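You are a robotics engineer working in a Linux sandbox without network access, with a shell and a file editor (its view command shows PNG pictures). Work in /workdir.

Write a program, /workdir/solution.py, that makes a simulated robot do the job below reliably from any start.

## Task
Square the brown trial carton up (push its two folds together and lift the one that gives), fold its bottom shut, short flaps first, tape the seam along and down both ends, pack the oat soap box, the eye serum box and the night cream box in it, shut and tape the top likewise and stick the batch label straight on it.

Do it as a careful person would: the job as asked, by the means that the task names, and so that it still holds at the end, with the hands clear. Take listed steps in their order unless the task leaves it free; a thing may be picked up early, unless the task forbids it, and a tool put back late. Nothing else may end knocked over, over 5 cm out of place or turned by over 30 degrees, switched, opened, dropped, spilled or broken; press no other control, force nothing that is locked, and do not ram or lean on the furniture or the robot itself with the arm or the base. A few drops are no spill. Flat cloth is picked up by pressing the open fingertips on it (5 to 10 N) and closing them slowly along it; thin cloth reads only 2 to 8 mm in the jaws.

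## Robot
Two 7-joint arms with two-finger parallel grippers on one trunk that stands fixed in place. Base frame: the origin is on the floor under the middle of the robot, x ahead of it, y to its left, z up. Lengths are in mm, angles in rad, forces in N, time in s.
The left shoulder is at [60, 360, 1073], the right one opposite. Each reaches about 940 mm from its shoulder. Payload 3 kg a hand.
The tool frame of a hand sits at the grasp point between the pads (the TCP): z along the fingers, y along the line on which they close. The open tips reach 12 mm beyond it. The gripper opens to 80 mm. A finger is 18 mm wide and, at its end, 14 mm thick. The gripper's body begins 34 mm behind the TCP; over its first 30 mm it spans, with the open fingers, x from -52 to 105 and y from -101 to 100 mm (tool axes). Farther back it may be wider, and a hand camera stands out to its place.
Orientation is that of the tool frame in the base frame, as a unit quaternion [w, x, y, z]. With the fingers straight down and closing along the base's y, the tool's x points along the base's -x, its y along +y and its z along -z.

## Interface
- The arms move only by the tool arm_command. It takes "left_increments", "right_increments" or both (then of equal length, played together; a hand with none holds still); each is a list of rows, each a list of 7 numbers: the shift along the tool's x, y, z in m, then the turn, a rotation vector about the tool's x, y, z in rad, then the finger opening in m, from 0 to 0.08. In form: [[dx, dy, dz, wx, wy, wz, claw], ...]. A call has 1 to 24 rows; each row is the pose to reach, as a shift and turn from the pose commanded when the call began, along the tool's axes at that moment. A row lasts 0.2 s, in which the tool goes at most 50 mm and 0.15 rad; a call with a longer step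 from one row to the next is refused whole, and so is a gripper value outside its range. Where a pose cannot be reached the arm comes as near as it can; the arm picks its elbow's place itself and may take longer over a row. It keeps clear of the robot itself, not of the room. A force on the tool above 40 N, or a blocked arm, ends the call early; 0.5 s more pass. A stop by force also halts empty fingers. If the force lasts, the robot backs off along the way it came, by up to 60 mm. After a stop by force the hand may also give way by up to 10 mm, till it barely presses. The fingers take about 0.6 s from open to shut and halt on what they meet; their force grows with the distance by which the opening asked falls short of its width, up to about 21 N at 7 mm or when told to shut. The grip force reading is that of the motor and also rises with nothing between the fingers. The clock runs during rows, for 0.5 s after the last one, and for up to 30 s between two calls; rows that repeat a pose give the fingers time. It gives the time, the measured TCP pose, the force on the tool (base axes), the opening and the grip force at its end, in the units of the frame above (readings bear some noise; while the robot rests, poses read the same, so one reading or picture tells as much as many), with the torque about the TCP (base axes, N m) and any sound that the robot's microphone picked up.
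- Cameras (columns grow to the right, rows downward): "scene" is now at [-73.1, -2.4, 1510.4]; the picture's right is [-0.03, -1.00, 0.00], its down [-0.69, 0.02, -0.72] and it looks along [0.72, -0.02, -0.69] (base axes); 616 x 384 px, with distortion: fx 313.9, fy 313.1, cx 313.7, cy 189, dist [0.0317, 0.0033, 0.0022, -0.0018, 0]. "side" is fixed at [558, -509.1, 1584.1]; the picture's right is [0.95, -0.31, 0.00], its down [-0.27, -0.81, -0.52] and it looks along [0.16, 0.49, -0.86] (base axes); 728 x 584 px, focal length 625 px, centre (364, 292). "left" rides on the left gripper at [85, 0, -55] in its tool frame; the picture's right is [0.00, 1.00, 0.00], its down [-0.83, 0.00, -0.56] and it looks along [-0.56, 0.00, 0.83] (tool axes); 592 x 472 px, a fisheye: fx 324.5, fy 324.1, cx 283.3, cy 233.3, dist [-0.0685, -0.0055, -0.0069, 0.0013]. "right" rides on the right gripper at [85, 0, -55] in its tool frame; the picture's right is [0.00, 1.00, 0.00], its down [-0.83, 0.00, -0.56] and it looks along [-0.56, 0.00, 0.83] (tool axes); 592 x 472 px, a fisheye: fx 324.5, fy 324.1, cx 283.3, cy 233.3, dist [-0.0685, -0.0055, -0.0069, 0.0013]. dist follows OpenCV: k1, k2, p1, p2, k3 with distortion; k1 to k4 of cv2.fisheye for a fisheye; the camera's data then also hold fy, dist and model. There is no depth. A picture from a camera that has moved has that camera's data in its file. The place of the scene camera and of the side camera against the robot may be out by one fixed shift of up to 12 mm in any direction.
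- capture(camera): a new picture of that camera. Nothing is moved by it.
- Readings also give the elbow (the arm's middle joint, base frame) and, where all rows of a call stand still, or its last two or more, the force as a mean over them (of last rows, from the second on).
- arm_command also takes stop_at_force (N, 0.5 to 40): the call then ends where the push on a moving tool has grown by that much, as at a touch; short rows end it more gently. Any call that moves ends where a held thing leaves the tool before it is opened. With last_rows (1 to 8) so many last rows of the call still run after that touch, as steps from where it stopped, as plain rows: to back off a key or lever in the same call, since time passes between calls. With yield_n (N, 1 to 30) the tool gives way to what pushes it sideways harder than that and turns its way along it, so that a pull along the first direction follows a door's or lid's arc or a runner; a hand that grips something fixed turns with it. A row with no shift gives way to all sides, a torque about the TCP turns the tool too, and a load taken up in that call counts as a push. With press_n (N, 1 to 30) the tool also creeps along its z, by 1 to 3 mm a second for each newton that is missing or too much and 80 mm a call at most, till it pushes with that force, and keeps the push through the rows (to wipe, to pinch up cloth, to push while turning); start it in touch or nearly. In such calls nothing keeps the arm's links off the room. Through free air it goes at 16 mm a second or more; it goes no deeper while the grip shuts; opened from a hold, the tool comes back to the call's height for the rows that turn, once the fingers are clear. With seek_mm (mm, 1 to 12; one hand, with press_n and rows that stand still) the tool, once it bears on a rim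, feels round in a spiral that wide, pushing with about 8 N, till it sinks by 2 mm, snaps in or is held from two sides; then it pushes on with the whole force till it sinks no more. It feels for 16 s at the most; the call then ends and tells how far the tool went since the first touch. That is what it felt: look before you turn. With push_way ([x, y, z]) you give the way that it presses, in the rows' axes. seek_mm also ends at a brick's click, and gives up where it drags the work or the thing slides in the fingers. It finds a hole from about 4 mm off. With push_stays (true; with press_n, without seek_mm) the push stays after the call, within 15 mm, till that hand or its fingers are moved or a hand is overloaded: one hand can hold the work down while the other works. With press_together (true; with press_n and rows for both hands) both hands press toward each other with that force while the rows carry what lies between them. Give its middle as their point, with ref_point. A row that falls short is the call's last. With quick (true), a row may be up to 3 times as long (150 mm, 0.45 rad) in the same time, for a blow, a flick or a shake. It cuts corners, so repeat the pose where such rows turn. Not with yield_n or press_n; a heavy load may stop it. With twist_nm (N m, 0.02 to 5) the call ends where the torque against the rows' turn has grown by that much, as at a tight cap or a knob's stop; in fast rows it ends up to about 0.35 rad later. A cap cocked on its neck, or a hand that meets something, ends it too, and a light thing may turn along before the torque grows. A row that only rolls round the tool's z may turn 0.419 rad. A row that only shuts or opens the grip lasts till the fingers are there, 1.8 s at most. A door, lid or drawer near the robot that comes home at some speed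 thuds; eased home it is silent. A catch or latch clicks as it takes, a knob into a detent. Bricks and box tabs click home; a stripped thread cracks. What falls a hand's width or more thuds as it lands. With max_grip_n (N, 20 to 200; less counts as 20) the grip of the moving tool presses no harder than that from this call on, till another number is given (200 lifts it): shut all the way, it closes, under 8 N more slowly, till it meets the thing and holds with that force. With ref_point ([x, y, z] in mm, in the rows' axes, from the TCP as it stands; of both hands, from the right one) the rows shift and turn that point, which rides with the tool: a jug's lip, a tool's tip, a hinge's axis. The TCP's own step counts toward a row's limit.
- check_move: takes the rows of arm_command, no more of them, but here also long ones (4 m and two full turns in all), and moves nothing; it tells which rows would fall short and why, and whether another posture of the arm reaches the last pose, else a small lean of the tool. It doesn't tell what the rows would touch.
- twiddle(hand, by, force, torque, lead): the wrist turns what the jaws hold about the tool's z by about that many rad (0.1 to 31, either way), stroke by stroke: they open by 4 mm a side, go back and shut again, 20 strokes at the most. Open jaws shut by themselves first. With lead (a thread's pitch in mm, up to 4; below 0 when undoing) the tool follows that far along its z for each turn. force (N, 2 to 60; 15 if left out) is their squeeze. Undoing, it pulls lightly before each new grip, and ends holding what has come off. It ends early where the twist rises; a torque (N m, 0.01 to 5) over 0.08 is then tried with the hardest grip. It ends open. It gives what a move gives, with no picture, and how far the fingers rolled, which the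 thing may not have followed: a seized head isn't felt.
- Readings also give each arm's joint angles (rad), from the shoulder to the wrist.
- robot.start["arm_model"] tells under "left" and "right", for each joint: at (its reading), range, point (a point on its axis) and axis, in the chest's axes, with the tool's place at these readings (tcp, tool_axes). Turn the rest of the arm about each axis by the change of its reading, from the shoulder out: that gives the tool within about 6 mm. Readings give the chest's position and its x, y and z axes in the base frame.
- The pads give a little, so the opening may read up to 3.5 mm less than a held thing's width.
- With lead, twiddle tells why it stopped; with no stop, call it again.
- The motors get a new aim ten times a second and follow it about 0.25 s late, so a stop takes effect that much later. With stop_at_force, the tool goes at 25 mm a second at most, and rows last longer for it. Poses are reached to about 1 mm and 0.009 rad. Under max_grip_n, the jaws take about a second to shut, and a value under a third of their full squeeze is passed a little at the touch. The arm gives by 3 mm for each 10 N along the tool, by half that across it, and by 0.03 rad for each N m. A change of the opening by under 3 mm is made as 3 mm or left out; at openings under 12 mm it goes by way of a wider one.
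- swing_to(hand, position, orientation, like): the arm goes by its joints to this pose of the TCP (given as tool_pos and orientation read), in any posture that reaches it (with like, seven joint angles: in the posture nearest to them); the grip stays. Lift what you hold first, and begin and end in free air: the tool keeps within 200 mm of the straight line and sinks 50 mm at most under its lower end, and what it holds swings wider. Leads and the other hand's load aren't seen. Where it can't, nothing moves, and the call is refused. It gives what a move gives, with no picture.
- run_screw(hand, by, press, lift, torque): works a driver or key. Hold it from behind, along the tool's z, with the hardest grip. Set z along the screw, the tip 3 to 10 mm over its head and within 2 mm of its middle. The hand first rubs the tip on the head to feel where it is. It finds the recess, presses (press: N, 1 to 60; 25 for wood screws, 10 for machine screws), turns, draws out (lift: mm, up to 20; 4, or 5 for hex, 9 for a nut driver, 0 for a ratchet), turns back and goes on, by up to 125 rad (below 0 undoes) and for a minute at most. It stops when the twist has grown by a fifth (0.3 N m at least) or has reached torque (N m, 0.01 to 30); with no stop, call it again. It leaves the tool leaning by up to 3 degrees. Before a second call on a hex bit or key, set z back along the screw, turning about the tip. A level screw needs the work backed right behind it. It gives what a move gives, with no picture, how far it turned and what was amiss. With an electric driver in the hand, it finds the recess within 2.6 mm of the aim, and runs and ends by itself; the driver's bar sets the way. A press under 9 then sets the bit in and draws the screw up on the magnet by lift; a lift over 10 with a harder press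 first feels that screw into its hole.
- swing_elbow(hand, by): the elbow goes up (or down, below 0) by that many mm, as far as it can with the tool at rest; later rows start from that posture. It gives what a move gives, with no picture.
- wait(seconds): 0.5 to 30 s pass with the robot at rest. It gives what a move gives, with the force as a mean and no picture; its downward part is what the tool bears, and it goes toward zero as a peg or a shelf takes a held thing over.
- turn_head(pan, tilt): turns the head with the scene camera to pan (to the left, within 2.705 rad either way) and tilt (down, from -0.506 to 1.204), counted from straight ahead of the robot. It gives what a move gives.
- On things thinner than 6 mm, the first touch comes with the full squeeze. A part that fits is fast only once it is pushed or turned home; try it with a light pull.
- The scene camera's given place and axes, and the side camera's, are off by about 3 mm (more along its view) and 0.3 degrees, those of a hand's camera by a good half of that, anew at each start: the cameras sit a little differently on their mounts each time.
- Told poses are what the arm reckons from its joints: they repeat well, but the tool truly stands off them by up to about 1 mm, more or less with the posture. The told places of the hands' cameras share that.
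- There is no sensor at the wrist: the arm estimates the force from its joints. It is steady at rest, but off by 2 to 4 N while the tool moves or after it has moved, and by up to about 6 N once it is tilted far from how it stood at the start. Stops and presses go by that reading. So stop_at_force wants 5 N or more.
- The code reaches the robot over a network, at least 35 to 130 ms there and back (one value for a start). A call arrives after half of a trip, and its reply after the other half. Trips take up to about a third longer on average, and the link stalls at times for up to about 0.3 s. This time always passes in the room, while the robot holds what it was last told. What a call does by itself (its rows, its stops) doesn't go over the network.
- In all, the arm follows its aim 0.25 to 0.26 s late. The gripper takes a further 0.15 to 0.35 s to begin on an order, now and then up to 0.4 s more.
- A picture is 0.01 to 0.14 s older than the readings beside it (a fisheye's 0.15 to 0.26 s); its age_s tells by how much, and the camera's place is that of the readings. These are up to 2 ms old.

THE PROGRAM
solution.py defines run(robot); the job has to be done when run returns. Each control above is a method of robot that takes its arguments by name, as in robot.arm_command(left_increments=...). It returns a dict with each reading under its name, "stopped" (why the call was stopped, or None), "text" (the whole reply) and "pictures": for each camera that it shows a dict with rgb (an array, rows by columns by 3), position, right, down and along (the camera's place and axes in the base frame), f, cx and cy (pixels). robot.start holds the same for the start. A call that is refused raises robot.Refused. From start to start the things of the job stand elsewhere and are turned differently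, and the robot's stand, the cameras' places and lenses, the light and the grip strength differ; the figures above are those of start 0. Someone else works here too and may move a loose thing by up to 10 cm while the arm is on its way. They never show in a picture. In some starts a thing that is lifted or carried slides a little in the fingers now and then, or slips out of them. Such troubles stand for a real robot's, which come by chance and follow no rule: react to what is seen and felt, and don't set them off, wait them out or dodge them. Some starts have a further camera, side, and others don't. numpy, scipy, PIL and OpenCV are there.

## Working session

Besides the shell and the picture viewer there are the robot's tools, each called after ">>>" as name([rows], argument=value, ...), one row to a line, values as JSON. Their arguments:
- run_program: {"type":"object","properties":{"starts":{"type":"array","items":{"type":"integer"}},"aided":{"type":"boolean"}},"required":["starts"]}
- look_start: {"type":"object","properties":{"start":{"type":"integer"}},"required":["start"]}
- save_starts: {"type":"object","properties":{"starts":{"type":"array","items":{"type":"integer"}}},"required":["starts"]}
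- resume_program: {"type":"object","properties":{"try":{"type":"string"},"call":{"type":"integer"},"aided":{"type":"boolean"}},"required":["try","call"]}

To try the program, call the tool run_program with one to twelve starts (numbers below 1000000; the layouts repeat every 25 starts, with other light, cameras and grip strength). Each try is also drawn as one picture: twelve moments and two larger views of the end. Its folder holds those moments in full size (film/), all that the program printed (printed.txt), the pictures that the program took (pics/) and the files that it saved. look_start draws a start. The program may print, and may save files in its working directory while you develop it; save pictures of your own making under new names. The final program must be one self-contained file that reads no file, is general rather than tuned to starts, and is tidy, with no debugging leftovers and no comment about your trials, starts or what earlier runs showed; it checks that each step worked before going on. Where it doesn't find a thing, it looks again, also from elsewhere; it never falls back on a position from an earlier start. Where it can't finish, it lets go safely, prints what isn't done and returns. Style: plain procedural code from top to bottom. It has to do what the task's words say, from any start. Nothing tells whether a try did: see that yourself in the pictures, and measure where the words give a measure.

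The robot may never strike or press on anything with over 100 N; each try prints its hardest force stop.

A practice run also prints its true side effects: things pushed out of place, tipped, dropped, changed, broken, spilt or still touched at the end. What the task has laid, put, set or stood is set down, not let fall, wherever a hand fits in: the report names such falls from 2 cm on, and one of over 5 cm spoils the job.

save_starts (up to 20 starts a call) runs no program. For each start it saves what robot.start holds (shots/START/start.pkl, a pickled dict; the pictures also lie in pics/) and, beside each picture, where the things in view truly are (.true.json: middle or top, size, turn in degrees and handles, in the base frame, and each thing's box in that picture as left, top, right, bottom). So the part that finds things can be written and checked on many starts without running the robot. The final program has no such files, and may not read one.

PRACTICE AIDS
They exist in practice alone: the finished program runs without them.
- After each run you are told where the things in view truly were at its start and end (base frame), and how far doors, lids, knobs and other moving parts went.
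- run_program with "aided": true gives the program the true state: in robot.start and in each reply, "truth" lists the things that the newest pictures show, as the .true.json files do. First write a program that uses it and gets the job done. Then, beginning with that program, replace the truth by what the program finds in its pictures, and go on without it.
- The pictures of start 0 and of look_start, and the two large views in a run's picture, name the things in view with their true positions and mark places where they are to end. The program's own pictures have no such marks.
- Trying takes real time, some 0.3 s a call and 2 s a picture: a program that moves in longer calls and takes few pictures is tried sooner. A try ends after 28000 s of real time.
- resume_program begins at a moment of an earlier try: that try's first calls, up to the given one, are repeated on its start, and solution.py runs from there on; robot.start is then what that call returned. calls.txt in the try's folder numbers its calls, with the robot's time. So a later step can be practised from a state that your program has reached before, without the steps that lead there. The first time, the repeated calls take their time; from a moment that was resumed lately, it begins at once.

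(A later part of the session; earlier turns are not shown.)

```bash
cd /workdir/src; cat d_erect.py
```

```text
# ---------------------------------------------------------------- squaring the carton

def find_flat(near=None):
    """Looks for the flat carton with the left hand: where it is expected, where the head sees it, elsewhere."""
    for near in [near, "head", *[vec(700, y, TABLE) for y in (250, 50)]]:
        if isinstance(near, str):
            rest("left")
            near = (locate_flat(snapshot("scene")) or [None])[0]
        flat = None if near is None else locate_flat(look_down("left", near + vec(-40, 60, 0), 1060))
        if flat:
            print("    flat", flat); said()  #DEV
            return flat
    raise RuntimeError("the flat carton was not found")


def on_flat(hand, middle, yaw, z):
    """The pose that has a hand's fingertips on its half of the flat carton."""
    out, way = (80, yaw) if hand == "left" else (130, yaw + 180)
    return level(middle + out * heading(way), z), facing(way)


def drag_flat(hands, middle, yaw, goal, goal_yaw):
    """Presses fingertips on the flat carton and draws it over the table. Tells whether they met it."""
    follow({hand: route(hand, on_flat(hand, middle, yaw, TABLE + 100), 900) for hand in hands}, claw=50)
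    follow({hand: [on_flat(hand, middle, yaw, TABLE + 45)] for hand in hands}, step=15)
    met = all(feel(hand, on_flat(hand, middle, yaw, TABLE + 15)[0]) for hand in hands)
    show("flat")  #DEV
    if met:
        low = {hand: S["aim"][hand][0][2] - 4 for hand in hands}
        follow({hand: [on_flat(hand, middle + (goal - middle) * t, yaw + (goal_yaw - yaw) * t, low[hand])
                       for t in np.linspace(0, 1, 6)] for hand in hands}, step=12, turn=0.05)
        show("dragged")  #DEV
    follow({hand: [(level(S["aim"][hand][0], TABLE + 100), S["aim"][hand][1])] for hand in hands}, step=20)
    if "right" in hands:
        rest("right")
    return met


def fetch_carton():
    """Drags the flat carton to where both hands reach its folds."""
    goal = vec(max(700, S["front"] + 134), max(S["edge"] + 338, -120), TABLE)
    middle, yaw = find_flat()
    for k in range(5):
        if abs(middle[0] - goal[0]) < 8 + k and abs(middle[1] - goal[1]) < 14 + k and abs(yaw - 90) < 4 + k:
            S["flat"] = middle, yaw
            return
        if in_reach("right", on_flat("right", middle + 15 * X, yaw, TABLE + 10)):
            hands, end = HANDS, (goal, 90.0)
        else:
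            hands, end = ["left"], (vec(goal[0], min(middle[1] - 50, 140), TABLE), yaw)
        middle, yaw = find_flat(end[0] if drag_flat(hands, middle, yaw, *end) else middle)
    raise RuntimeError("the flat carton could not be drawn into place")


def squeeze(way, inward, up, newtons, step):
    """Moves the right hand while it pushes along a way."""
    p, r = S["aim"]["right"]
    follow({"right": [(p + inward * way + up * UP, r)] * (1 if up else 8)}, step=step, press_n=newtons,
           push_way=[float(v) for v in r.T @ way])


def on_right_wall(angle):
    """The pose in which the right fingertips bear the right wall at an angle."""
    corner, yaw, _ = S["tube"]
    r, out = facing(yaw + 180, max(0.0, angle - 90) / 2), -heading(yaw)
    wall = out * cos(angle) + UP * sin(angle)
    return corner + LENGTH * out + WIDTH * wall - 14 * (UP if angle < 90 else wall) - r @ vec(-9, 0, TIP), r


def on_left_fold(angle):
    """The pose in which the left fingertips back the left fold and the hand leans clear of the rising wall."""
    corner, yaw, _ = S["tube"]
    tilt = np.clip(angle - 38, 0, 25)
    r, high = facing(yaw, tilt), 18 * sin(tilt) + 1.5
    return corner + high * (UP - heading(yaw) * cos(angle) / sin(angle)) - r @ vec(-9, 0, TIP), r


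def pop_open():
    """Pushes the two folds together and lifts the right one, which gives."""
    middle, yaw = S["flat"]
    way = heading(yaw)

    def apart():
        return (measured("left")[0] - measured("right")[0]) @ way
    outside = [(level(middle + (FLAT / 2 + 24) * heading(side), TABLE + 40), facing(side)) for side in (yaw, yaw + 180)]
    travel_both([(p + 60 * UP, r) for p, r in outside], 900, claw=44)
    both([outside], step=15)
    for hand, (p, _) in zip(HANDS, outside):
        need(feel(hand, level(p, TABLE + 5), 5) and measured(hand)[0][2] < TABLE + 17, "no room beside the carton")
    show("table")  #DEV
    (left, r), (right, s) = S["aim"]["left"], S["aim"]["right"]
    both([((left - 21 * way + 0.5 * UP, r), (right + 15 * way + 2.5 * UP, s))], step=4)
    show("in")  #DEV
    for newtons in (14, 28):
        squeeze(way, 0, 0, newtons, 2)
    show("pressed"); peek()  #DEV
    need(abs(apart() - FLAT - 18) < 12, "the folds are not between the hands")
    for stage in ((0, 26, 28, 2), (4, 26, 28, 2), (8, 21, 12, 3), (8, 21, 12, 3)):
        squeeze(way, *stage)
        show("lift"); peek()  #DEV
    need(apart() < FLAT - 4, "the carton did not open")
    S["tube"] = middle + ((measured("left")[0] - middle) @ way - 11) * way, yaw, 25.0
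    both([(on_left_fold(angle), on_right_wall(angle)) for angle in range(44, 67, 4)], step=8)
    pause(4)
    show("held"); peek()  #DEV
    follow({"right": [on_right_wall(angle) for angle in range(60, 15, -5)]}, step=12)
    show("let"); peek()  #DEV
    shift("right", -15 * way)
    shift("left", 25 * way + 10 * UP, step=10)
    print("    tube", S["tube"]); peek()  #DEV


def bend_square():
    """Holds the carton by its lowest flap and bends the walls past upright, so that they spring back square."""
    corner, yaw, angle = S["tube"]
    near, r = heading(yaw + 90), facing(yaw + 90, 56)
    hold = by_tip(corner + (WALL / 2 + FLAP - 14) * near - 110 * heading(yaw) + 22 * UP, r)[0]
    travel("left", (hold + 50 * near + 30 * UP, r), 920, claw=0)
    follow({"left": [(hold + 25 * near, r), (hold, r)]}, step=10)
    need(feel("left", hold - 22 * UP), "the lowest flap was not met")
    shift("left", -9 * UP, step=3)
    show("flap", "left"); peek()  #DEV
    follow({"right": [on_right_wall(a) for a in np.arange(angle - 5, 126, 5)]}, step=8)
    show("125"); peek()  #DEV
    idle = force("right")
    for most in range(128, 146, 2):
        follow({"right": [on_right_wall(most)]}, step=4)
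        show(f"{most}", "right")  #DEV
        if np.linalg.norm(force("right") - idle) > 7:
            break
    peek()  #DEV
    pause(10)
    follow({"right": [on_right_wall(a) for a in np.arange(most, 74, -5)]}, step=15)
    S["tube"] = corner, yaw, 90.0
    peek("let")  #DEV
    follow({"left": [(hold, r), (hold + 50 * near + 10 * UP, r)]}, step=10)
    shift("right", 80 * UP - 30 * heading(yaw))
    peek("free")  #DEV


def tube_shows():
    """Looks down on the opened carton and its right wall, and notes its place and the angle of its end walls."""
    corner, yaw, angle = S["tube"]
    middle = corner - (LENGTH + WIDTH * cos(angle)) / 2 * heading(yaw)
    rest("left")
    for eye in (level(middle - 200 * heading(yaw), 1300), level(middle - 240 * heading(yaw), 1340)):
        found, share = fit_carton(look_from("right", eye), lying_tube, (*middle[:2], yaw, angle))
        said()  #DEV
        if share > 0.95:
            middle, yaw, angle = vec(*found[:2], TABLE), *found[2:]
            S["tube"] = middle + (LENGTH + WIDTH * cos(angle) + 2) / 2 * heading(yaw), yaw, angle
            S["carton"] = middle, yaw
            return True
    return False


def square_carton():
    if not ("tube" in S and tube_shows() and S["tube"][2] > 15):
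        fetch_carton()
        pop_open()
    bend_square()
    need(tube_shows() and abs(S["tube"][2] - 90) < 10, "the carton does not stay square")


# ---------------------------------------------------------------- turning and placing the carton

def clasping(pinch, yaw, roll, half):
    """The poses in which the open fingertips of the two hands are on the end walls."""
    axis = heading(yaw)
    down = turned(axis, roll) @ -UP
    slant = 14 * min(1.0, 1.42 * cos(roll))
    return [by_tip(pinch + side * axis * (half + 9 * sin(slant)),
                   axes(down * sin(slant) - side * axis * cos(slant), -down)) for side in (1, -1)]


def span():
    """Half the distance between the fingertips of the two hands."""
    left, right = [p + TIP * r[:, 2] for p, r in map(measured, HANDS)]
    return np.linalg.norm(left - right) / 2


def tumble(middle, yaw, offset, roll, goal):
    """Takes the carton by its end walls and gives it a quarter turn, its top going away from the robot.

    middle and goal are the middle of its walls before and after; the hands take it at an offset from there.
    """
    pinch, end = middle + turned(UP, yaw - 90) @ offset, goal + turned(Y, 90) @ offset
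    travel_both(clasping(pinch + 50 * UP, yaw, roll, 150), 1060, claw=50)
    both([clasping(pinch, yaw, roll, 135)], step=15)
    both([clasping(pinch, yaw, roll, 109.5)], step=5)
    half = span() - 9 * abs(S["aim"]["left"][1][:, 2] @ turned(heading(yaw), roll) @ UP)
    show(f"clasp {half:.1f}")  #DEV
    need(111 < half < 116, "the carton is not between the hands")
    half -= 3.6
    both([clasping(pinch + 20 * UP, yaw, roll, half)], step=8)
    both([clasping(pinch + (end - pinch) * t + UP * (20 + 55 * sin(180 * t)), yaw + (90 - yaw) * t, roll + 90 * t, half)
          for t in np.linspace(0.1, 1, 10)], step=12, turn=0.08)
    show("turned"); peek()  #DEV
    both([clasping(end, 90, roll + 90, half)], step=5)
    show("down")  #DEV
    both([clasping(end, 90, roll + 90, 135)], step=8)
    both([clasping(end + 60 * UP, 90, roll + 90, 150), clasping(level(end, 1060), 90, 0, 200)])


def carton_shows(*shapes):
    """Looks down on the carton with the right hand and notes its place. Returns the shape that it has, or None.

    A shape is a function that gives the carton's corners, with the values that it takes after x, y and yaw.
    """
    middle, yaw = S["carton"]
    for eye in (level(middle, 1300), level(middle - 60 * Y, 1330)):
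        picture = look_from("right", eye)
        fits = [fit_carton(picture, lambda x, y, yaw: corners(x, y, yaw, *more), (*middle[:2], yaw))
                for corners, *more in shapes]
        said()  #DEV
        best = np.argmax([share - min(np.linalg.norm(found[:2] - middle[:2]), 30) / 1000 for found, share in fits])
        (x, y, found_yaw), share = fits[best]
        if share > 0.94:
            S["carton"] = vec(x, y, TABLE), found_yaw
            return shapes[best]
    return None


def find_carton(hinge, *bends):
    """Finds the standing carton. Returns which of these bends its upper flaps have."""
    shape = carton_shows(*[(standing_carton, hinge, *bend) for bend in bends])
    need(shape, "the carton does not stand as it should")
    return shape[2:]


def quarter_turn(before, after, height, offset, roll, goal):
    """Turns the carton from the shape before to the shape after.

    The hands set it down more exactly than the camera sees it, so the difference corrects later pictures.
    """
    for _ in range(3):
        try:
            tumble(level(S["carton"][0], height), S["carton"][1], offset, roll, goal)
            S["carton"] = level(goal, TABLE), 90.0
        except RuntimeError:
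            stand_back()
        rest("left")
        shape = carton_shows(before, after)
        need(shape, "the carton has fallen out of the hands")
        if shape == after:
            error = S["carton"][0] - level(goal, TABLE)
            if np.linalg.norm(error) < 7:
                S["camera error"] = S["camera error"] + error / 2 @ S["aim"]["right"][1]
                S["carton"] = S["carton"][0] - error / 2, S["carton"][1]
            return
    raise RuntimeError("the carton could not be turned")


def turn_bottom_up():
    goal = vec(705, S["carton"][0][1], BOTTOM_UP - 52)
    quarter_turn((lying_tube, 90), (standing_carton, BOTTOM_UP, *OPEN), TABLE + 78.5, vec(-20, 0, 40), -35, goal)


def turn_upright():
    place = open_place(360, 360)
    quarter_turn((standing_carton, BOTTOM_UP, *SHUT), (lying_carton,), BOTTOM_UP - 51.5, vec(-40, 0, 10), -35,
                 level(place, TABLE + 78.5))
    quarter_turn((lying_carton,), (standing_carton, UPRIGHT, *OPEN), TABLE + 78.5, vec(-25, 0, 40), -65,
                 level(place, UPRIGHT - 51.5))


def work_place():
    return vec(np.clip(S["front"] + 100, 655, 697), 55, TABLE)


def open_place(least=380, most=520):
    """Where the carton has room for a hand at each end, between the parked boxes and the label feeder."""
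    return vec(705, S["edge"] + np.clip(-S["edge"], least + 15, most + 15), TABLE)


def slide_by_flap(goal, yaw, turn, out, top):
    """Takes the carton by an upright flap, out from its middle at an angle to the seam, and slides it."""
    def on_flap(middle, way, z):
        return level(middle + heading(way + turn) * out, z), facing(way + turn + 90)
    middle, way = S["carton"]
    travel("right", on_flap(middle, way, top + 30), top + 80, claw=44)
    need(not feel("right", on_flap(middle, way, top - 7)[0]), "the flap was not where it seemed")
    move("right", claw=0)
    show("flap", "right")  #DEV
    need(gap("right") > 0.7, "the flap was missed")
    follow({"right": [on_flap(middle + (goal - middle) * t, way + (yaw - way) * t, top - 6.5)
                      for t in np.linspace(0.1, 1, 10)]}, step=10, turn=0.06)
    move("right", claw=44)
    shift("right", 50 * UP, step=20)


def facing_tips(turn, out, z, carton=None):
    """Poses with the two hands' fingertips opposite each other, out from the carton's middle.

    With turn 0 they are on the line of the seam, with turn 90 across it. The wrists lean apart where the hands
    are close, and together where the far one would be out of reach.
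    """
    middle, yaw = carton or S["carton"]
    tilt = np.interp(out, (46, 58, 87, 132, 152), (12, 10, 3, -4, -12))
    return [by_tip(level(middle + heading(way) * out, z), facing(way, tilt)) for way in (yaw + turn, yaw + turn + 180)]


def slide_by_ends(goal, yaw, top):
    """Takes the carton by its end walls, between the fingers of both hands, and slides it."""
    middle, way = S["carton"]
    rest(*HANDS, posture=ELBOW_OUT)
    travel_both(facing_tips(0, END + 24, top + 40), top + 100, claw=70)
    both([facing_tips(0, END + 24, top - 26)], step=12)
    both([facing_tips(0, END + 7, top - 26)], step=5)
    show("vice")  #DEV
    both([facing_tips(0, END + 7, top - 26, (middle + (goal - middle) * t, way + (yaw - way) * t))
          for t in np.linspace(0.1, 1, 10)], step=10, turn=0.06)
    both([facing_tips(0, END + 24, z, (goal, yaw)) for z in (top - 26, top + 70)], step=15)
    rest(*HANDS)


def stands_at(goal, yaw):
    return np.linalg.norm(S["carton"][0] - goal) < 13 and abs(S["carton"][1] - yaw) < 3.5


def place_carton(hinge, goal, yaw, *bends):
    """Finds the standing carton and slides it to a place and azimuth. Returns which of these bends its flaps have."""
    for _ in range(5):
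        bend = find_carton(hinge, *bends)
        if stands_at(goal, yaw):
            return bend
        if bend == OPEN:
            slide_by_flap(goal, yaw, 90, WIDTH / 2, hinge + FLAP)
        elif bend == SPREAD:
            slide_by_flap(goal, yaw, 180, LENGTH / 2, hinge + FLAP - 4)
        else:
            slide_by_ends(goal, yaw, hinge + 1)
        S["carton"] = goal, yaw
    raise RuntimeError("the carton does not slide into place")


def place_for_work(hinge, *bends):
    return place_carton(hinge, work_place(), SLANT, *bends)


def place_in_the_open(hinge):
    place_carton(hinge, open_place(), 90.0, SHUT)


# ---------------------------------------------------------------- the flaps

def spread_long_flaps(hinge):
    rest(*HANDS, posture=ELBOW_OUT)
    travel_both(facing_tips(90, 100, hinge + 110), hinge + 140, claw=0)
    both([facing_tips(90, 58, hinge + 100), facing_tips(90, 58, hinge + 55)], step=15)
    both([facing_tips(90, 66 + 55 * sin(bend), hinge + 2 + 55 * cos(bend)) for bend in range(0, 81, 10)], step=10)
    pause(2)
    both([facing_tips(90, 110, hinge + 110)])
    rest(*HANDS)


def open_out(hinge):
    """Slides the open carton to where both hands reach all its flaps, and spreads the long ones out of the way."""
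    for _ in range(3):
        if place_for_work(hinge, OPEN, SPREAD) == SPREAD:
            return
        spread_long_flaps(hinge)
    raise RuntimeError("the long flaps do not stay spread")


def fold_short_flaps(hinge):
    """Bends the short flaps far into the carton, so that they spring back level."""
    low = hinge - 4
    travel_both(facing_tips(0, 132, hinge + 100), hinge + 140, claw=0)
    both([facing_tips(0, 130, low + 50)], step=15)
    both([facing_tips(0, 121 - 50 * sin(bend), low + 2 + 50 * cos(bend)) for bend in range(0, 91, 10)], step=10)
    both([facing_tips(0, out, low - deep) for out, deep in ((64, 15), (68, 32), (89, 32))], step=8)
    pause(4)
    show("deep"); peek()  #DEV
    held_up = [measured(hand)[0][2] - S["aim"][hand][0][2] for hand in HANDS]
    both([facing_tips(0, 64, low - 25), facing_tips(0, 64, low + 40), facing_tips(0, 70, hinge + 100)], step=15)
    need(1 < min(held_up) and max(held_up) < 8, "a short flap did not go down under the fingers")


def fold_long_flaps(hinge):
    both([facing_tips(45, 130, hinge + 100), facing_tips(90, 150, hinge + 90)])
    both([facing_tips(90, 152, hinge + 32)], step=15)
    both([facing_tips(90, 100, hinge + 45), facing_tips(90, 58, hinge + 42)], step=10)
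    both([facing_tips(90, 48, hinge + 25), facing_tips(90, 46, hinge + 1)], step=8)
    pause(3)
    show("long"); peek()  #DEV
    both([facing_tips(90, 50, hinge + 70), facing_tips(90, 100, hinge + 130)])


def fold_flaps(hinge):
    for _ in range(3):
        if place_for_work(hinge, SPREAD, FOLDED) == FOLDED:
            S["flaps"] = FOLDED
            return
        rest(*HANDS, posture=ELBOW_OUT)
        fold_short_flaps(hinge)
        fold_long_flaps(hinge)
        rest(*HANDS)
    raise RuntimeError("the flaps do not stay folded")
```

```bash
cd /workdir/src; cat f_pack.py g_label.py overlay.py mk.py; cat off.py arms.py
```

```text
# ---------------------------------------------------------------- packing

def stowing(name):
    """A grasp with which the hand can follow a box down into the carton, or None."""
    p, yaw, size = S["boxes"][name]
    _, out, reach, tilt, _ = STOWED[name]
    for way in sorted(wrap(yaw + np.arange(0, 360, 90 if size[0] == size[1] else 180)), key=abs):
        pose = p + UP * (size[2] + 1) - heading(way) * (out - reach), facing(way, tilt)
        if can_take("right", pose) and can_take("right", drawn_back(pose, 110)) and clearance(name, pose) > 2:
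            return (pose,)
    return None


def over_box(name):
    """The pose high over a parked box, with the fingers straight down."""
    p = S["boxes"][name][0]
    return drawn_in("right", (level(p, 975), facing(outward(p))))


def stow(name):
    """Carries the box in the right hand into the carton and sets it down."""
    side, _, reach, tilt, floor = STOWED[name]
    size = S["boxes"][name][2]
    p, r = on_carton(0, side * reach, floor + size[2] + 1), facing(S["carton"][1] + side * 90, tilt)
    if abs(wrap(azimuth(S["aim"]["right"][1][:, 0]))) < 45:
        move("right", *over_box(name), step=25)
    travel("right", (level(p, 975), r), 975, step=30)
    if not feel("right", p + 30 * UP, 10):
        feel("right", p)
    show("set", "right")  #DEV
    need(measured("right")[0][2] < p[2] + 14, f"the {name} does not go down into the carton")
    move("right", claw=size[1] + 16)
    S["held"]["right"] = None
    move("right", level(p, 975), step=20)


def shows_inside(name):
    middle, yaw = S["carton"]
    view = chart(snapshot("right"), level(middle, TABLE + 40), heading(yaw), heading(yaw + 90), (104, 70), 1.5)
    print("    inside", name, [int(part.sum() * 2.25) for part in patches(view, tinted(view, BOXES[name][0]), 0, 60)])  #DEV
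    return bool(patches(view, tinted(view, BOXES[name][0]), 0, 450))


def pack(name):
    for _ in range(6):
        place_for_work(UPRIGHT, SPREAD)
        if shows_inside(name):
            del S["boxes"][name]
            return
        travel("right", over_box(name), 975)
        if take_box(name, stowing):
            stow(name)
        else:
            find_box(name)
            if stowing(name) is None:
                park_box(name)
    raise RuntimeError(f"the {name} could not be packed")


# ---------------------------------------------------------------- the label

def pointing(p, way, pitch):
    """The pose that has the pads one above the other, sloping down by pitch toward an azimuth.

    The fingers come in slantwise from the left, since the wrist cannot bend straight ahead.
    """
    return p, axes(heading(way) * cos(pitch) - UP * sin(pitch), heading(way - 90)) @ turned(Y, 28)


def at_feeder(back, up):
    """A pose of the left hand, given from the free end of the label on the feeder."""
    p, yaw = S["label"]
    return pointing(p - (53 + back) * heading(yaw) + up * UP, yaw, 35)


def take_label():
    """Pinches the label's free end and peels it off the feeder."""
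    S["label"] = locate_label(look_from("left", level(find_label()[0], 1050))) or S["label"]
    rest("left")
    travel("left", at_feeder(40, 60), 930, claw=24, turn=0.1)
    follow({"left": [at_feeder(25, 10)]}, step=15)
    follow({"left": [at_feeder(10, 6), at_feeder(0, 1)]}, step=4)
    move("left", *at_feeder(0, 11), claw=0)
    S["held"]["left"] = "label"
    show("shut", "left")  #DEV
    follow({"left": [at_feeder(2, 16), at_feeder(6, 24), at_feeder(11, 48), at_feeder(16, 78)]}, step=4)
    follow({"left": [at_feeder(16, 150)]}, step=12)


def put_label_back():
    travel("left", at_feeder(-60, 130), 975, step=25, turn=0.08)
    follow({"left": [at_feeder(-60, 100), at_feeder(-25, 75), at_feeder(0, 26)]}, step=8)
    move("left", claw=24)
    S["held"]["left"] = None
    follow({"left": [at_feeder(40, 40), at_feeder(40, 130)]}, step=8)


def label_in_hand():
    """By what angle the label hangs askew in the left hand and how far aside it is held; None if it does not show."""
    p, yaw = S["aim"]["left"][0], S["carton"][1]
    down = -heading(yaw) * cos(55) - UP * sin(55)
    picture = look_from("right", p + 60 * down + 260 * np.cross(heading(yaw + 90), down), yaw + 180, 21)
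    print(true("batch label"), p)  #DEV
    view = chart(picture, p + 58 * down, heading(yaw + 90), down, (70, 34), 1.0)
    rows = [(24 + k, (cells[0] + cells[-1]) / 2 - 70) for k, cells in enumerate(map(np.flatnonzero, tinted(view, "white")))
            if len(cells) and 68 < cells[-1] - cells[0] < 86]
    if len(rows) < 40:
        return None
    slope, aside = np.polyfit(*zip(*rows), 1)
    print("    label in hand", len(rows), np.degrees(np.arctan(slope)), aside)  #DEV
    return np.degrees(np.arctan(slope)), aside


def dab(along, across, top, tilt=0.0):
    """Presses the right fingertips on the top of the carton."""
    p, r = by_tip(on_carton(along, across, top + 9 * sin(tilt)), facing(S["carton"][1] + 180, tilt))
    move("right", p + 12 * UP, r, step=20)
    need(feel("right", p - 8 * UP, 7), "the top of the carton was not met")


def lay_label(top):
    """Rolls the label down on the near long flap, from its hanging end on, and holds it there while letting go."""
    def at(lift, up=0.0, askew=0.0, aside=0.0):
        p, r = pointing(on_carton(-29 + 76 * cos(lift), LABEL_OUT - aside, top + 25 + 76 * sin(lift) + up), S["carton"][1] + 180, 45)
        return p, r @ turned(Y, -askew)
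    if not S["held"]["left"]:
        take_label()
    find_carton(top - 1.5, SHUT)
    rest("right")
    travel("left", at(53, 30), 975, step=25, turn=0.08)
    pause(1.5)
    hanging = label_in_hand()
    if hanging is None:
        S["held"]["left"] = None
    need(hanging, "the label is not in the hand")
    follow({"left": [at(53, 30, *hanging), at(53, 0, *hanging)]}, step=6)
    follow({"left": [at(lift, 0, *hanging) for lift in range(52, -1, -4)]}, step=4)
    show("laid", "left")  #DEV
    travel("right", by_tip(on_carton(-75, LABEL_OUT, top + 40), facing(S["carton"][1] + 180, 25)), 930, claw=36)
    dab(-38, LABEL_OUT, top, 25)
    shift("right", -7 * UP, step=4)
    move("left", claw=12)
    S["held"]["left"] = None
    follow({"left": [drawn_back(S["aim"]["left"], 35)]}, step=3)
    follow({"left": [drawn_back(S["aim"]["left"], 100)]})
    show("away"); peek("away", "scene"); print(true("batch label"))  #DEV
    shift("right", 60 * UP, step=20)
    rest("left")


def label_on_carton(top):
    """The label's place along and across the seam, and the angle between its length and the seam."""
    find_carton(top - 1.5, SHUT)
    middle, yaw = S["carton"]
    found = label_in(chart(snapshot("right"), level(middle, top), X, Y, (95, 130), 1.0), yaw + 180)
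    need(found, "the label does not lie flat on the carton")
    return *((found[0] - middle) @ turned(UP, yaw))[:2], wrap(found[1] - yaw, 180)


def press_label(top):
    """Presses the label down from end to end."""
    place_in_the_open(top - 1.5)
    along, across, _ = label_on_carton(top)
    travel("right", by_tip(on_carton(along - 46, across, top + 30), facing(S["carton"][1] + 180)), 930, claw=30)
    for more in range(-46, 47, 23):
        dab(along + more, across, top)
        shift("right", 12 * UP)
    along, across, askew = label_on_carton(top)
    print("    label", along, across, askew)  #DEV
    need(abs(askew) < 5 and abs(across) < 44 and abs(along) < 50, "the label does not lie straight on the carton")


# ================= DEV OVERLAY =================
import pickle, base64, copy, zlib, traceback, time as _time, sys as _sys
np.set_printoptions(precision=1, suppress=True, linewidth=200)
D = {"n": 0, "marks": [], "T": {}, "depth": 0}
class Proxy:
    def __init__(self, robot): self._r = robot; self.start = robot.start; self.Refused = robot.Refused
    def __getattr__(self, name):
        f = getattr(self._r, name)
        def call(**k):
            r = f(**k)
            D["n"] += 1
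            if name == "capture":
                T = r.get("truth") or []
                if isinstance(T, dict): T = T["things"]
                D["new"] = {t["name"].replace("brown trial carton", "").strip() or "C": t for t in T}
                D["T"].update(D["new"])
                D.setdefault("truths", []).append((D["n"], k["camera"], D["new"]))
            else:
                open("joints.txt", "a").write(f"{D['n']} {name} " + " | ".join(f"{np.array(r[h + '_tool_pos'])} {np.round(np.degrees(r[h + '_joint angles'])).astype(int)} {np.round(r[h + '_elbow']).astype(int)}" for h in HANDS) + "\n")
                for l in r["text"].split("\n"):
                    if l.startswith("heard") and "rip" not in l: print("   **", D["n"], l[:100])
                if r.get("stopped") and "changed by as much" not in r["stopped"]: print("   !!", D["n"], r["stopped"][:150])
                if "out of reach" in r["text"]: print("   !!", D["n"], [l[:200] for l in r["text"].split("\n") if "out of reach" in l])
            return r
        return call
def mark(name):
    D["marks"].append((name, D["n"], zlib.compress(pickle.dumps({k: v for k, v in S.items() if k not in ("robot", "last")}))))
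def traced(name):
    f = globals()[name]
    def g(*a, **k):
        mark(name); print("  " * D["depth"] + f"> {name} @{D['n']} t={S['last']['time_s']:.0f}")
        D["depth"] += 1
        try: return f(*a, **k)
        finally: D["depth"] -= 1
    globals()[name] = g
def show(tag="", hands=HANDS):
    for h in ([hands] if isinstance(hands, str) else hands):
        p, R = measured(h)
        print(f"    [{tag}] @{D['n']} {h[0]} {p} e{p - S['aim'][h][0]} F{force(h)} g{gap(h)}")
def roller():
    m, yaw = S["carton"]; A = turned(UP, yaw)
    f = lambda pose: (pose[0] + pose[1] @ turned(Y, S.get('cocked', 0)) @ ROLLER - level(m, 0)) @ A
    p, R = measured('left'); rot = Rotation.from_matrix(S['aim']['left'][1].T @ R).as_rotvec()[2] / 0.03
    print(f"    roller @{D['n']} {f(measured('left'))} e {f(measured('left')) - f(S['aim']['left'])} F {(force('left') @ A)[[0, 2]]} M {vec(*S['last']['left_moment']) @ R[:, 2]:.2f} T {rot:.2f} g{gap('left')} R {(force('right') @ A)[[0, 2]]} {''.join(s[0] for s in S['sounds'])}")
def gun_in_hand():
    S["robot"].capture(camera="scene")
    t = D["new"].get("blue tape gun"); p, R = measured("left")
    print("        gun in hand", t and (vec(*t["centre"]) - p) @ R, t and [(vec(*h) - p) @ R for h in t.get("handles", [])], t and t.get("handles") and "droop %.1f" % np.degrees((((vec(*t["centre"]) - vec(*t["handles"][0])) @ R)[2] + 0.7) / 94))
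def peek(tag="", *cams):
    if not PEEK: return
    for cam in cams or (("side",) if D.get("side") else ("scene",)):
        if cam != "side" or D.get("side"): S["robot"].capture(camera=cam)
    said(tag)
def said(tag=""):
    d = D.get("new", {})
    short = lambda n: "".join(w[0] for w in n.split()[:2])
    text = " ".join(f"{short(n)}={t['now']:.0f}" for n, t in sorted(d.items()) if "now" in t)
    for a, b in (("left wall", "right wall"),):
        if a in d and b in d:
            p, q = np.array(d[a]["centre"]), np.array(d[b]["centre"]); text += f" | mid {(p + q) / 2} az {azimuth(p - q):.1f}"
    text += "".join(f" | {n} {t.get('centre', t.get('top'))} y{t['yaw']:.0f} t{t.get('tilt')}" for n, t in d.items() if n in ("C", "inside"))
    if d: print(f"    T {tag} @{D['n']}", text)
def true(name):
    t = D.get("new", {}).get(name)
    return t and (t.get("centre"), t.get("yaw"), t.get("tilt"))
for _n in TRACE: 
    if _n in globals(): traced(_n)
_run = run
STRICT = False; DROP = False; FIRST, LAST = 0, 99
def go_on(first, last=99):
    global FIRST, LAST, begin
    FIRST, LAST = first, last
    keep, begin = begin, lambda robot: None
    try: _run(S["robot"])
    finally: begin = keep
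def run(robot):
    t0 = _time.time()
    out = _sys.stdout; _sys.stdout = open("log.txt", "w", buffering=1)
    robot = Proxy(robot)
    D["side"] = "side" in robot.start.get("pictures", {})
    try:
        if SAVED:
            D["n"], D["side"], blob = pickle.loads(base64.b64decode(SAVED))
            S.update(pickle.loads(zlib.decompress(blob))); S.update(robot=robot, last=robot.start)
            if "left_tool_pos" not in S["last"]: pause(0.5)
        elif CODE: begin(robot)
        if CODE: exec(CODE, globals())
        else: _run(robot)
    except Exception:
        print("DEV EXC", D["n"], "".join(traceback.format_exc().splitlines(True)[-7:]))
    finally:
        mark("end")
        pickle.dump((D["side"], D["marks"], D.get("truths")), open("state.pkl", "wb"))
        print(f"END @{D['n']} t={S['last'].get('time_s')} real={_time.time() - t0:.0f}")
        _sys.stdout.close(); _sys.stdout = out
        print("".join(l[:200] for l in open("log.txt").readlines()[-2:]))
#!/usr/bin/env python3
"""mk.py final | mk.py dev [CODE] [RUN MARK[#k]] ; env PEEK=0 turns dev pictures off"""
import sys, glob, pickle, base64, re, os, py_compile
parts = sorted(glob.glob('/workdir/src/[a-z]_*.py'))
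text = "".join(open(p).read() for p in parts)
if sys.argv[1] == 'final':
    text = "".join(l for l in text.splitlines(True) if not l.rstrip().endswith('#DEV'))
else:
    code = sys.argv[2] if len(sys.argv) > 2 else ""
    saved = None
    if len(sys.argv) > 3:
        folder = glob.glob(f'/workdir/runs/{sys.argv[3]}*')[0]
        side, marks, _ = pickle.load(open(glob.glob(folder + '/**/state.pkl', recursive=True)[0], 'rb'))
        name, _, k = sys.argv[4].partition('#')
        m = [m for m in marks if m[0] == name][int(k or 0)]
        saved = base64.b64encode(pickle.dumps((m[1], side, m[2]))).decode()
        print("resume", os.path.basename(folder), "call", m[1])
    trace = open('/workdir/src/trace.txt').read().split()
    text += f"\nSAVED = {saved!r}\nCODE = {code!r}\nTRACE = {trace!r}\nPEEK = {os.environ.get('PEEK', '1') == '1'}\n" + open('/workdir/src/overlay.py').read()
open('/workdir/solution.py', 'w').write(text)
py_compile.compile('/workdir/solution.py', doraise=True)
import json,glob,pickle,sys,time
for f in sorted(glob.glob('/workdir/src/[a-z]_*.py')): exec(''.join(l for l in open(f) if not l.rstrip().endswith('#DEV')))
sys.path.insert(0,'/workdir/dev')
from PIL import Image, ImageDraw
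from sheet import sheet
from tools_truth import truth
np.set_printoptions(precision=1, suppress=True, linewidth=200)
S['chest']=vec(0,0,1073)
def load(path):
    path=path.replace('.png','')
    p=json.load(open(path+'.json'))
    for k in ('position','right','down','along','dist'):
        if k in p: p[k]=np.array(p[k],float)
    p['rgb']=np.array(Image.open(path+'.png').convert('RGB'))
    return with_grey(p)
def pics(run,cam=''):
    return [x for x in sorted(glob.glob(f'/workdir/runs/{run}*/pics/*{cam}.png'),key=lambda x:int(x.split('/')[-1].split('_')[0])) if '/000_' not in x]
def drawn(picture,view,masks=(),k=1):
    rgb=colours_at(picture,view['points'])[0].copy(); rgb[~view['seen']]//=2
    rgb=cv2.resize(rgb,None,fx=k,fy=k)
    for m,c in zip(masks,((0,255,0),(255,0,255),(0,255,255))):
        cv2.drawContours(rgb,cv2.findContours((cv2.resize(m.astype(np.float32),None,fx=k,fy=k)>0.5).astype(np.uint8),cv2.RETR_LIST,cv2.CHAIN_APPROX_NONE)[0],-1,c,1)
    return Image.fromarray(rgb)
def tile(ims,cols,out='/tmp/a.png'):
    w,h=max(i.width for i in ims),max(i.height for i in ims)
    im=Image.new('RGB',(w*cols,h*((len(ims)+cols-1)//cols)))
    for i,a in enumerate(ims): im.paste(a,(w*(i%cols),h*(i//cols)))
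    im.save(out)
def shots(run,cam):
    """(picture, truth) of a run's own captures with one camera, for runs from scratch"""
    T=[(n,d) for n,c,d in pickle.load(open(glob.glob(f'/workdir/runs/{run}*/state.pkl')[0],'rb'))[2] if c==cam]
    P=pics(run,cam); assert len(P)==len(T),(len(P),len(T))
    for f,(n,d) in zip(P,T): yield n,load(f),d
exec(open('/workdir/src/off.py').read())
exec(open('/workdir/dev/kin.py').read())
S['model']=pickle.load(open('/workdir/shots/0/start.pkl','rb'))['arm_model']
def spheres(hand,q):
    p,r,pts,ways=forward(hand,q)
    W=pts[5]; f=unit(W-pts[3]); inward=ways[5]*(-1 if hand=='left' else 1); z=r[:,2]; F=p-207*z
    return [('plate',W+85*inward,50),('fore',W-120*f+75*inward,42),('fore2',W-250*f,60),('W',W,55),('F',F,55),('top',F-45*z,48),('fl',F+75*z,46),('elbow',pts[3],75)]
def arm_gap(ql,qr):
    return min((round(np.linalg.norm(a[1]-b[1])-a[2]-b[2]),a[0],b[0]) for a in spheres('left',ql) for b in spheres('right',qr))
def track(hand,q,poses):
    """follows poses with least joint motion; returns the joint path or the index that fails"""
    out=[]; at=forward(hand,q)[:2]
    for k,goal in enumerate(poses):
        n=int(max(1,np.linalg.norm(goal[0]-at[0])/25,Rotation.from_matrix(at[1].T@goal[1]).magnitude()/0.1))
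        for i in range(n):
            q2=inverse(hand,*blend(at,goal,(i+1)/n),q)
            if q2 is None: return out+[None]
            q=q2
        at=goal; out.append(q)
    return out
def swivel(hand,q,deg):
    p,r,pts,ways=forward(hand,q)
    def ang(q):
        pts=forward(hand,q)[2]; ax=unit(pts[5]-pts[0]); e=pts[3]-pts[0]; e-=ax*(e@ax); up=unit(UP-ax*ax[2]); out=np.cross(up,ax)*(1 if hand=='left' else -1)
        return np.degrees(np.arctan2(e@out,e@up))
    if deg is None: return ang(q)
    q=np.array(q,float)
    for _ in range(400):
        if abs(ang(q)-deg)<0.7: break
        h,_,pts,ways=forward(hand,q); J=np.vstack([np.cross(ways,h-pts).T/300,ways.T]); n=np.linalg.svd(J)[2][-1]*0.02
        c=[inverse(hand,p,r,q+s*n) for s in (1,-1)]; c=[x for x in c if x is not None]
        if not c: break
        q=min(c,key=lambda x:abs(ang(x)-deg))
    return q
deg=lambda q: None if q is None else np.round(np.degrees(q)).astype(int)
REST={h:(vec(520,430 if h=='left' else -430,1080),facing(180)) for h in HANDS}
def rest_q(hand,sw): return swivel(hand,inverse(hand,*REST[hand],np.radians([-8,-14,0,133,0,61,-9])),sw)
def go(hand,q,pose,height):
    S['aim']={hand:forward(hand,q)[:2]}
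    return track(hand,q,route(hand,pose,height))[-1]

from scipy.spatial import cKDTree
GUN=np.vstack([lattice(-23,106,-11,11,-34,0),lattice(-190,-20,-35,20,8,13),lattice(-200,-176,-45,-20,-45,10)]+[vec(-84+55*cos(a),25.5+55*sin(a),z)[None] for a in range(0,360,15) for z in (-41,-15,8)])
def clouds(hand,q,opening,gun=False):
    p,r=forward(hand,q)[:2]; pts=hand_points((p,r),opening)
    return np.vstack([pts,p+GUN@r.T]) if gun else pts
def full_gap(ql,qr,ol=22,orr=80,gun=True):
    a,b=clouds('left',ql,ol,gun),clouds('right',qr,orr)
    d=cKDTree(a).query(b)[0].min()
    e=min((np.linalg.norm(a-c,axis=1).min()-r,n) for n,c,r in spheres('right',qr)); f=min((np.linalg.norm(b-c,axis=1).min()-r,n) for n,c,r in spheres('left',ql))
    return round(d),(round(e[0]),e[1]),(round(f[0]),f[1]),arm_gap(ql,qr)
HOME={h:inverse(h,*REST[h],ELBOW_OUT) for h in HANDS}
```

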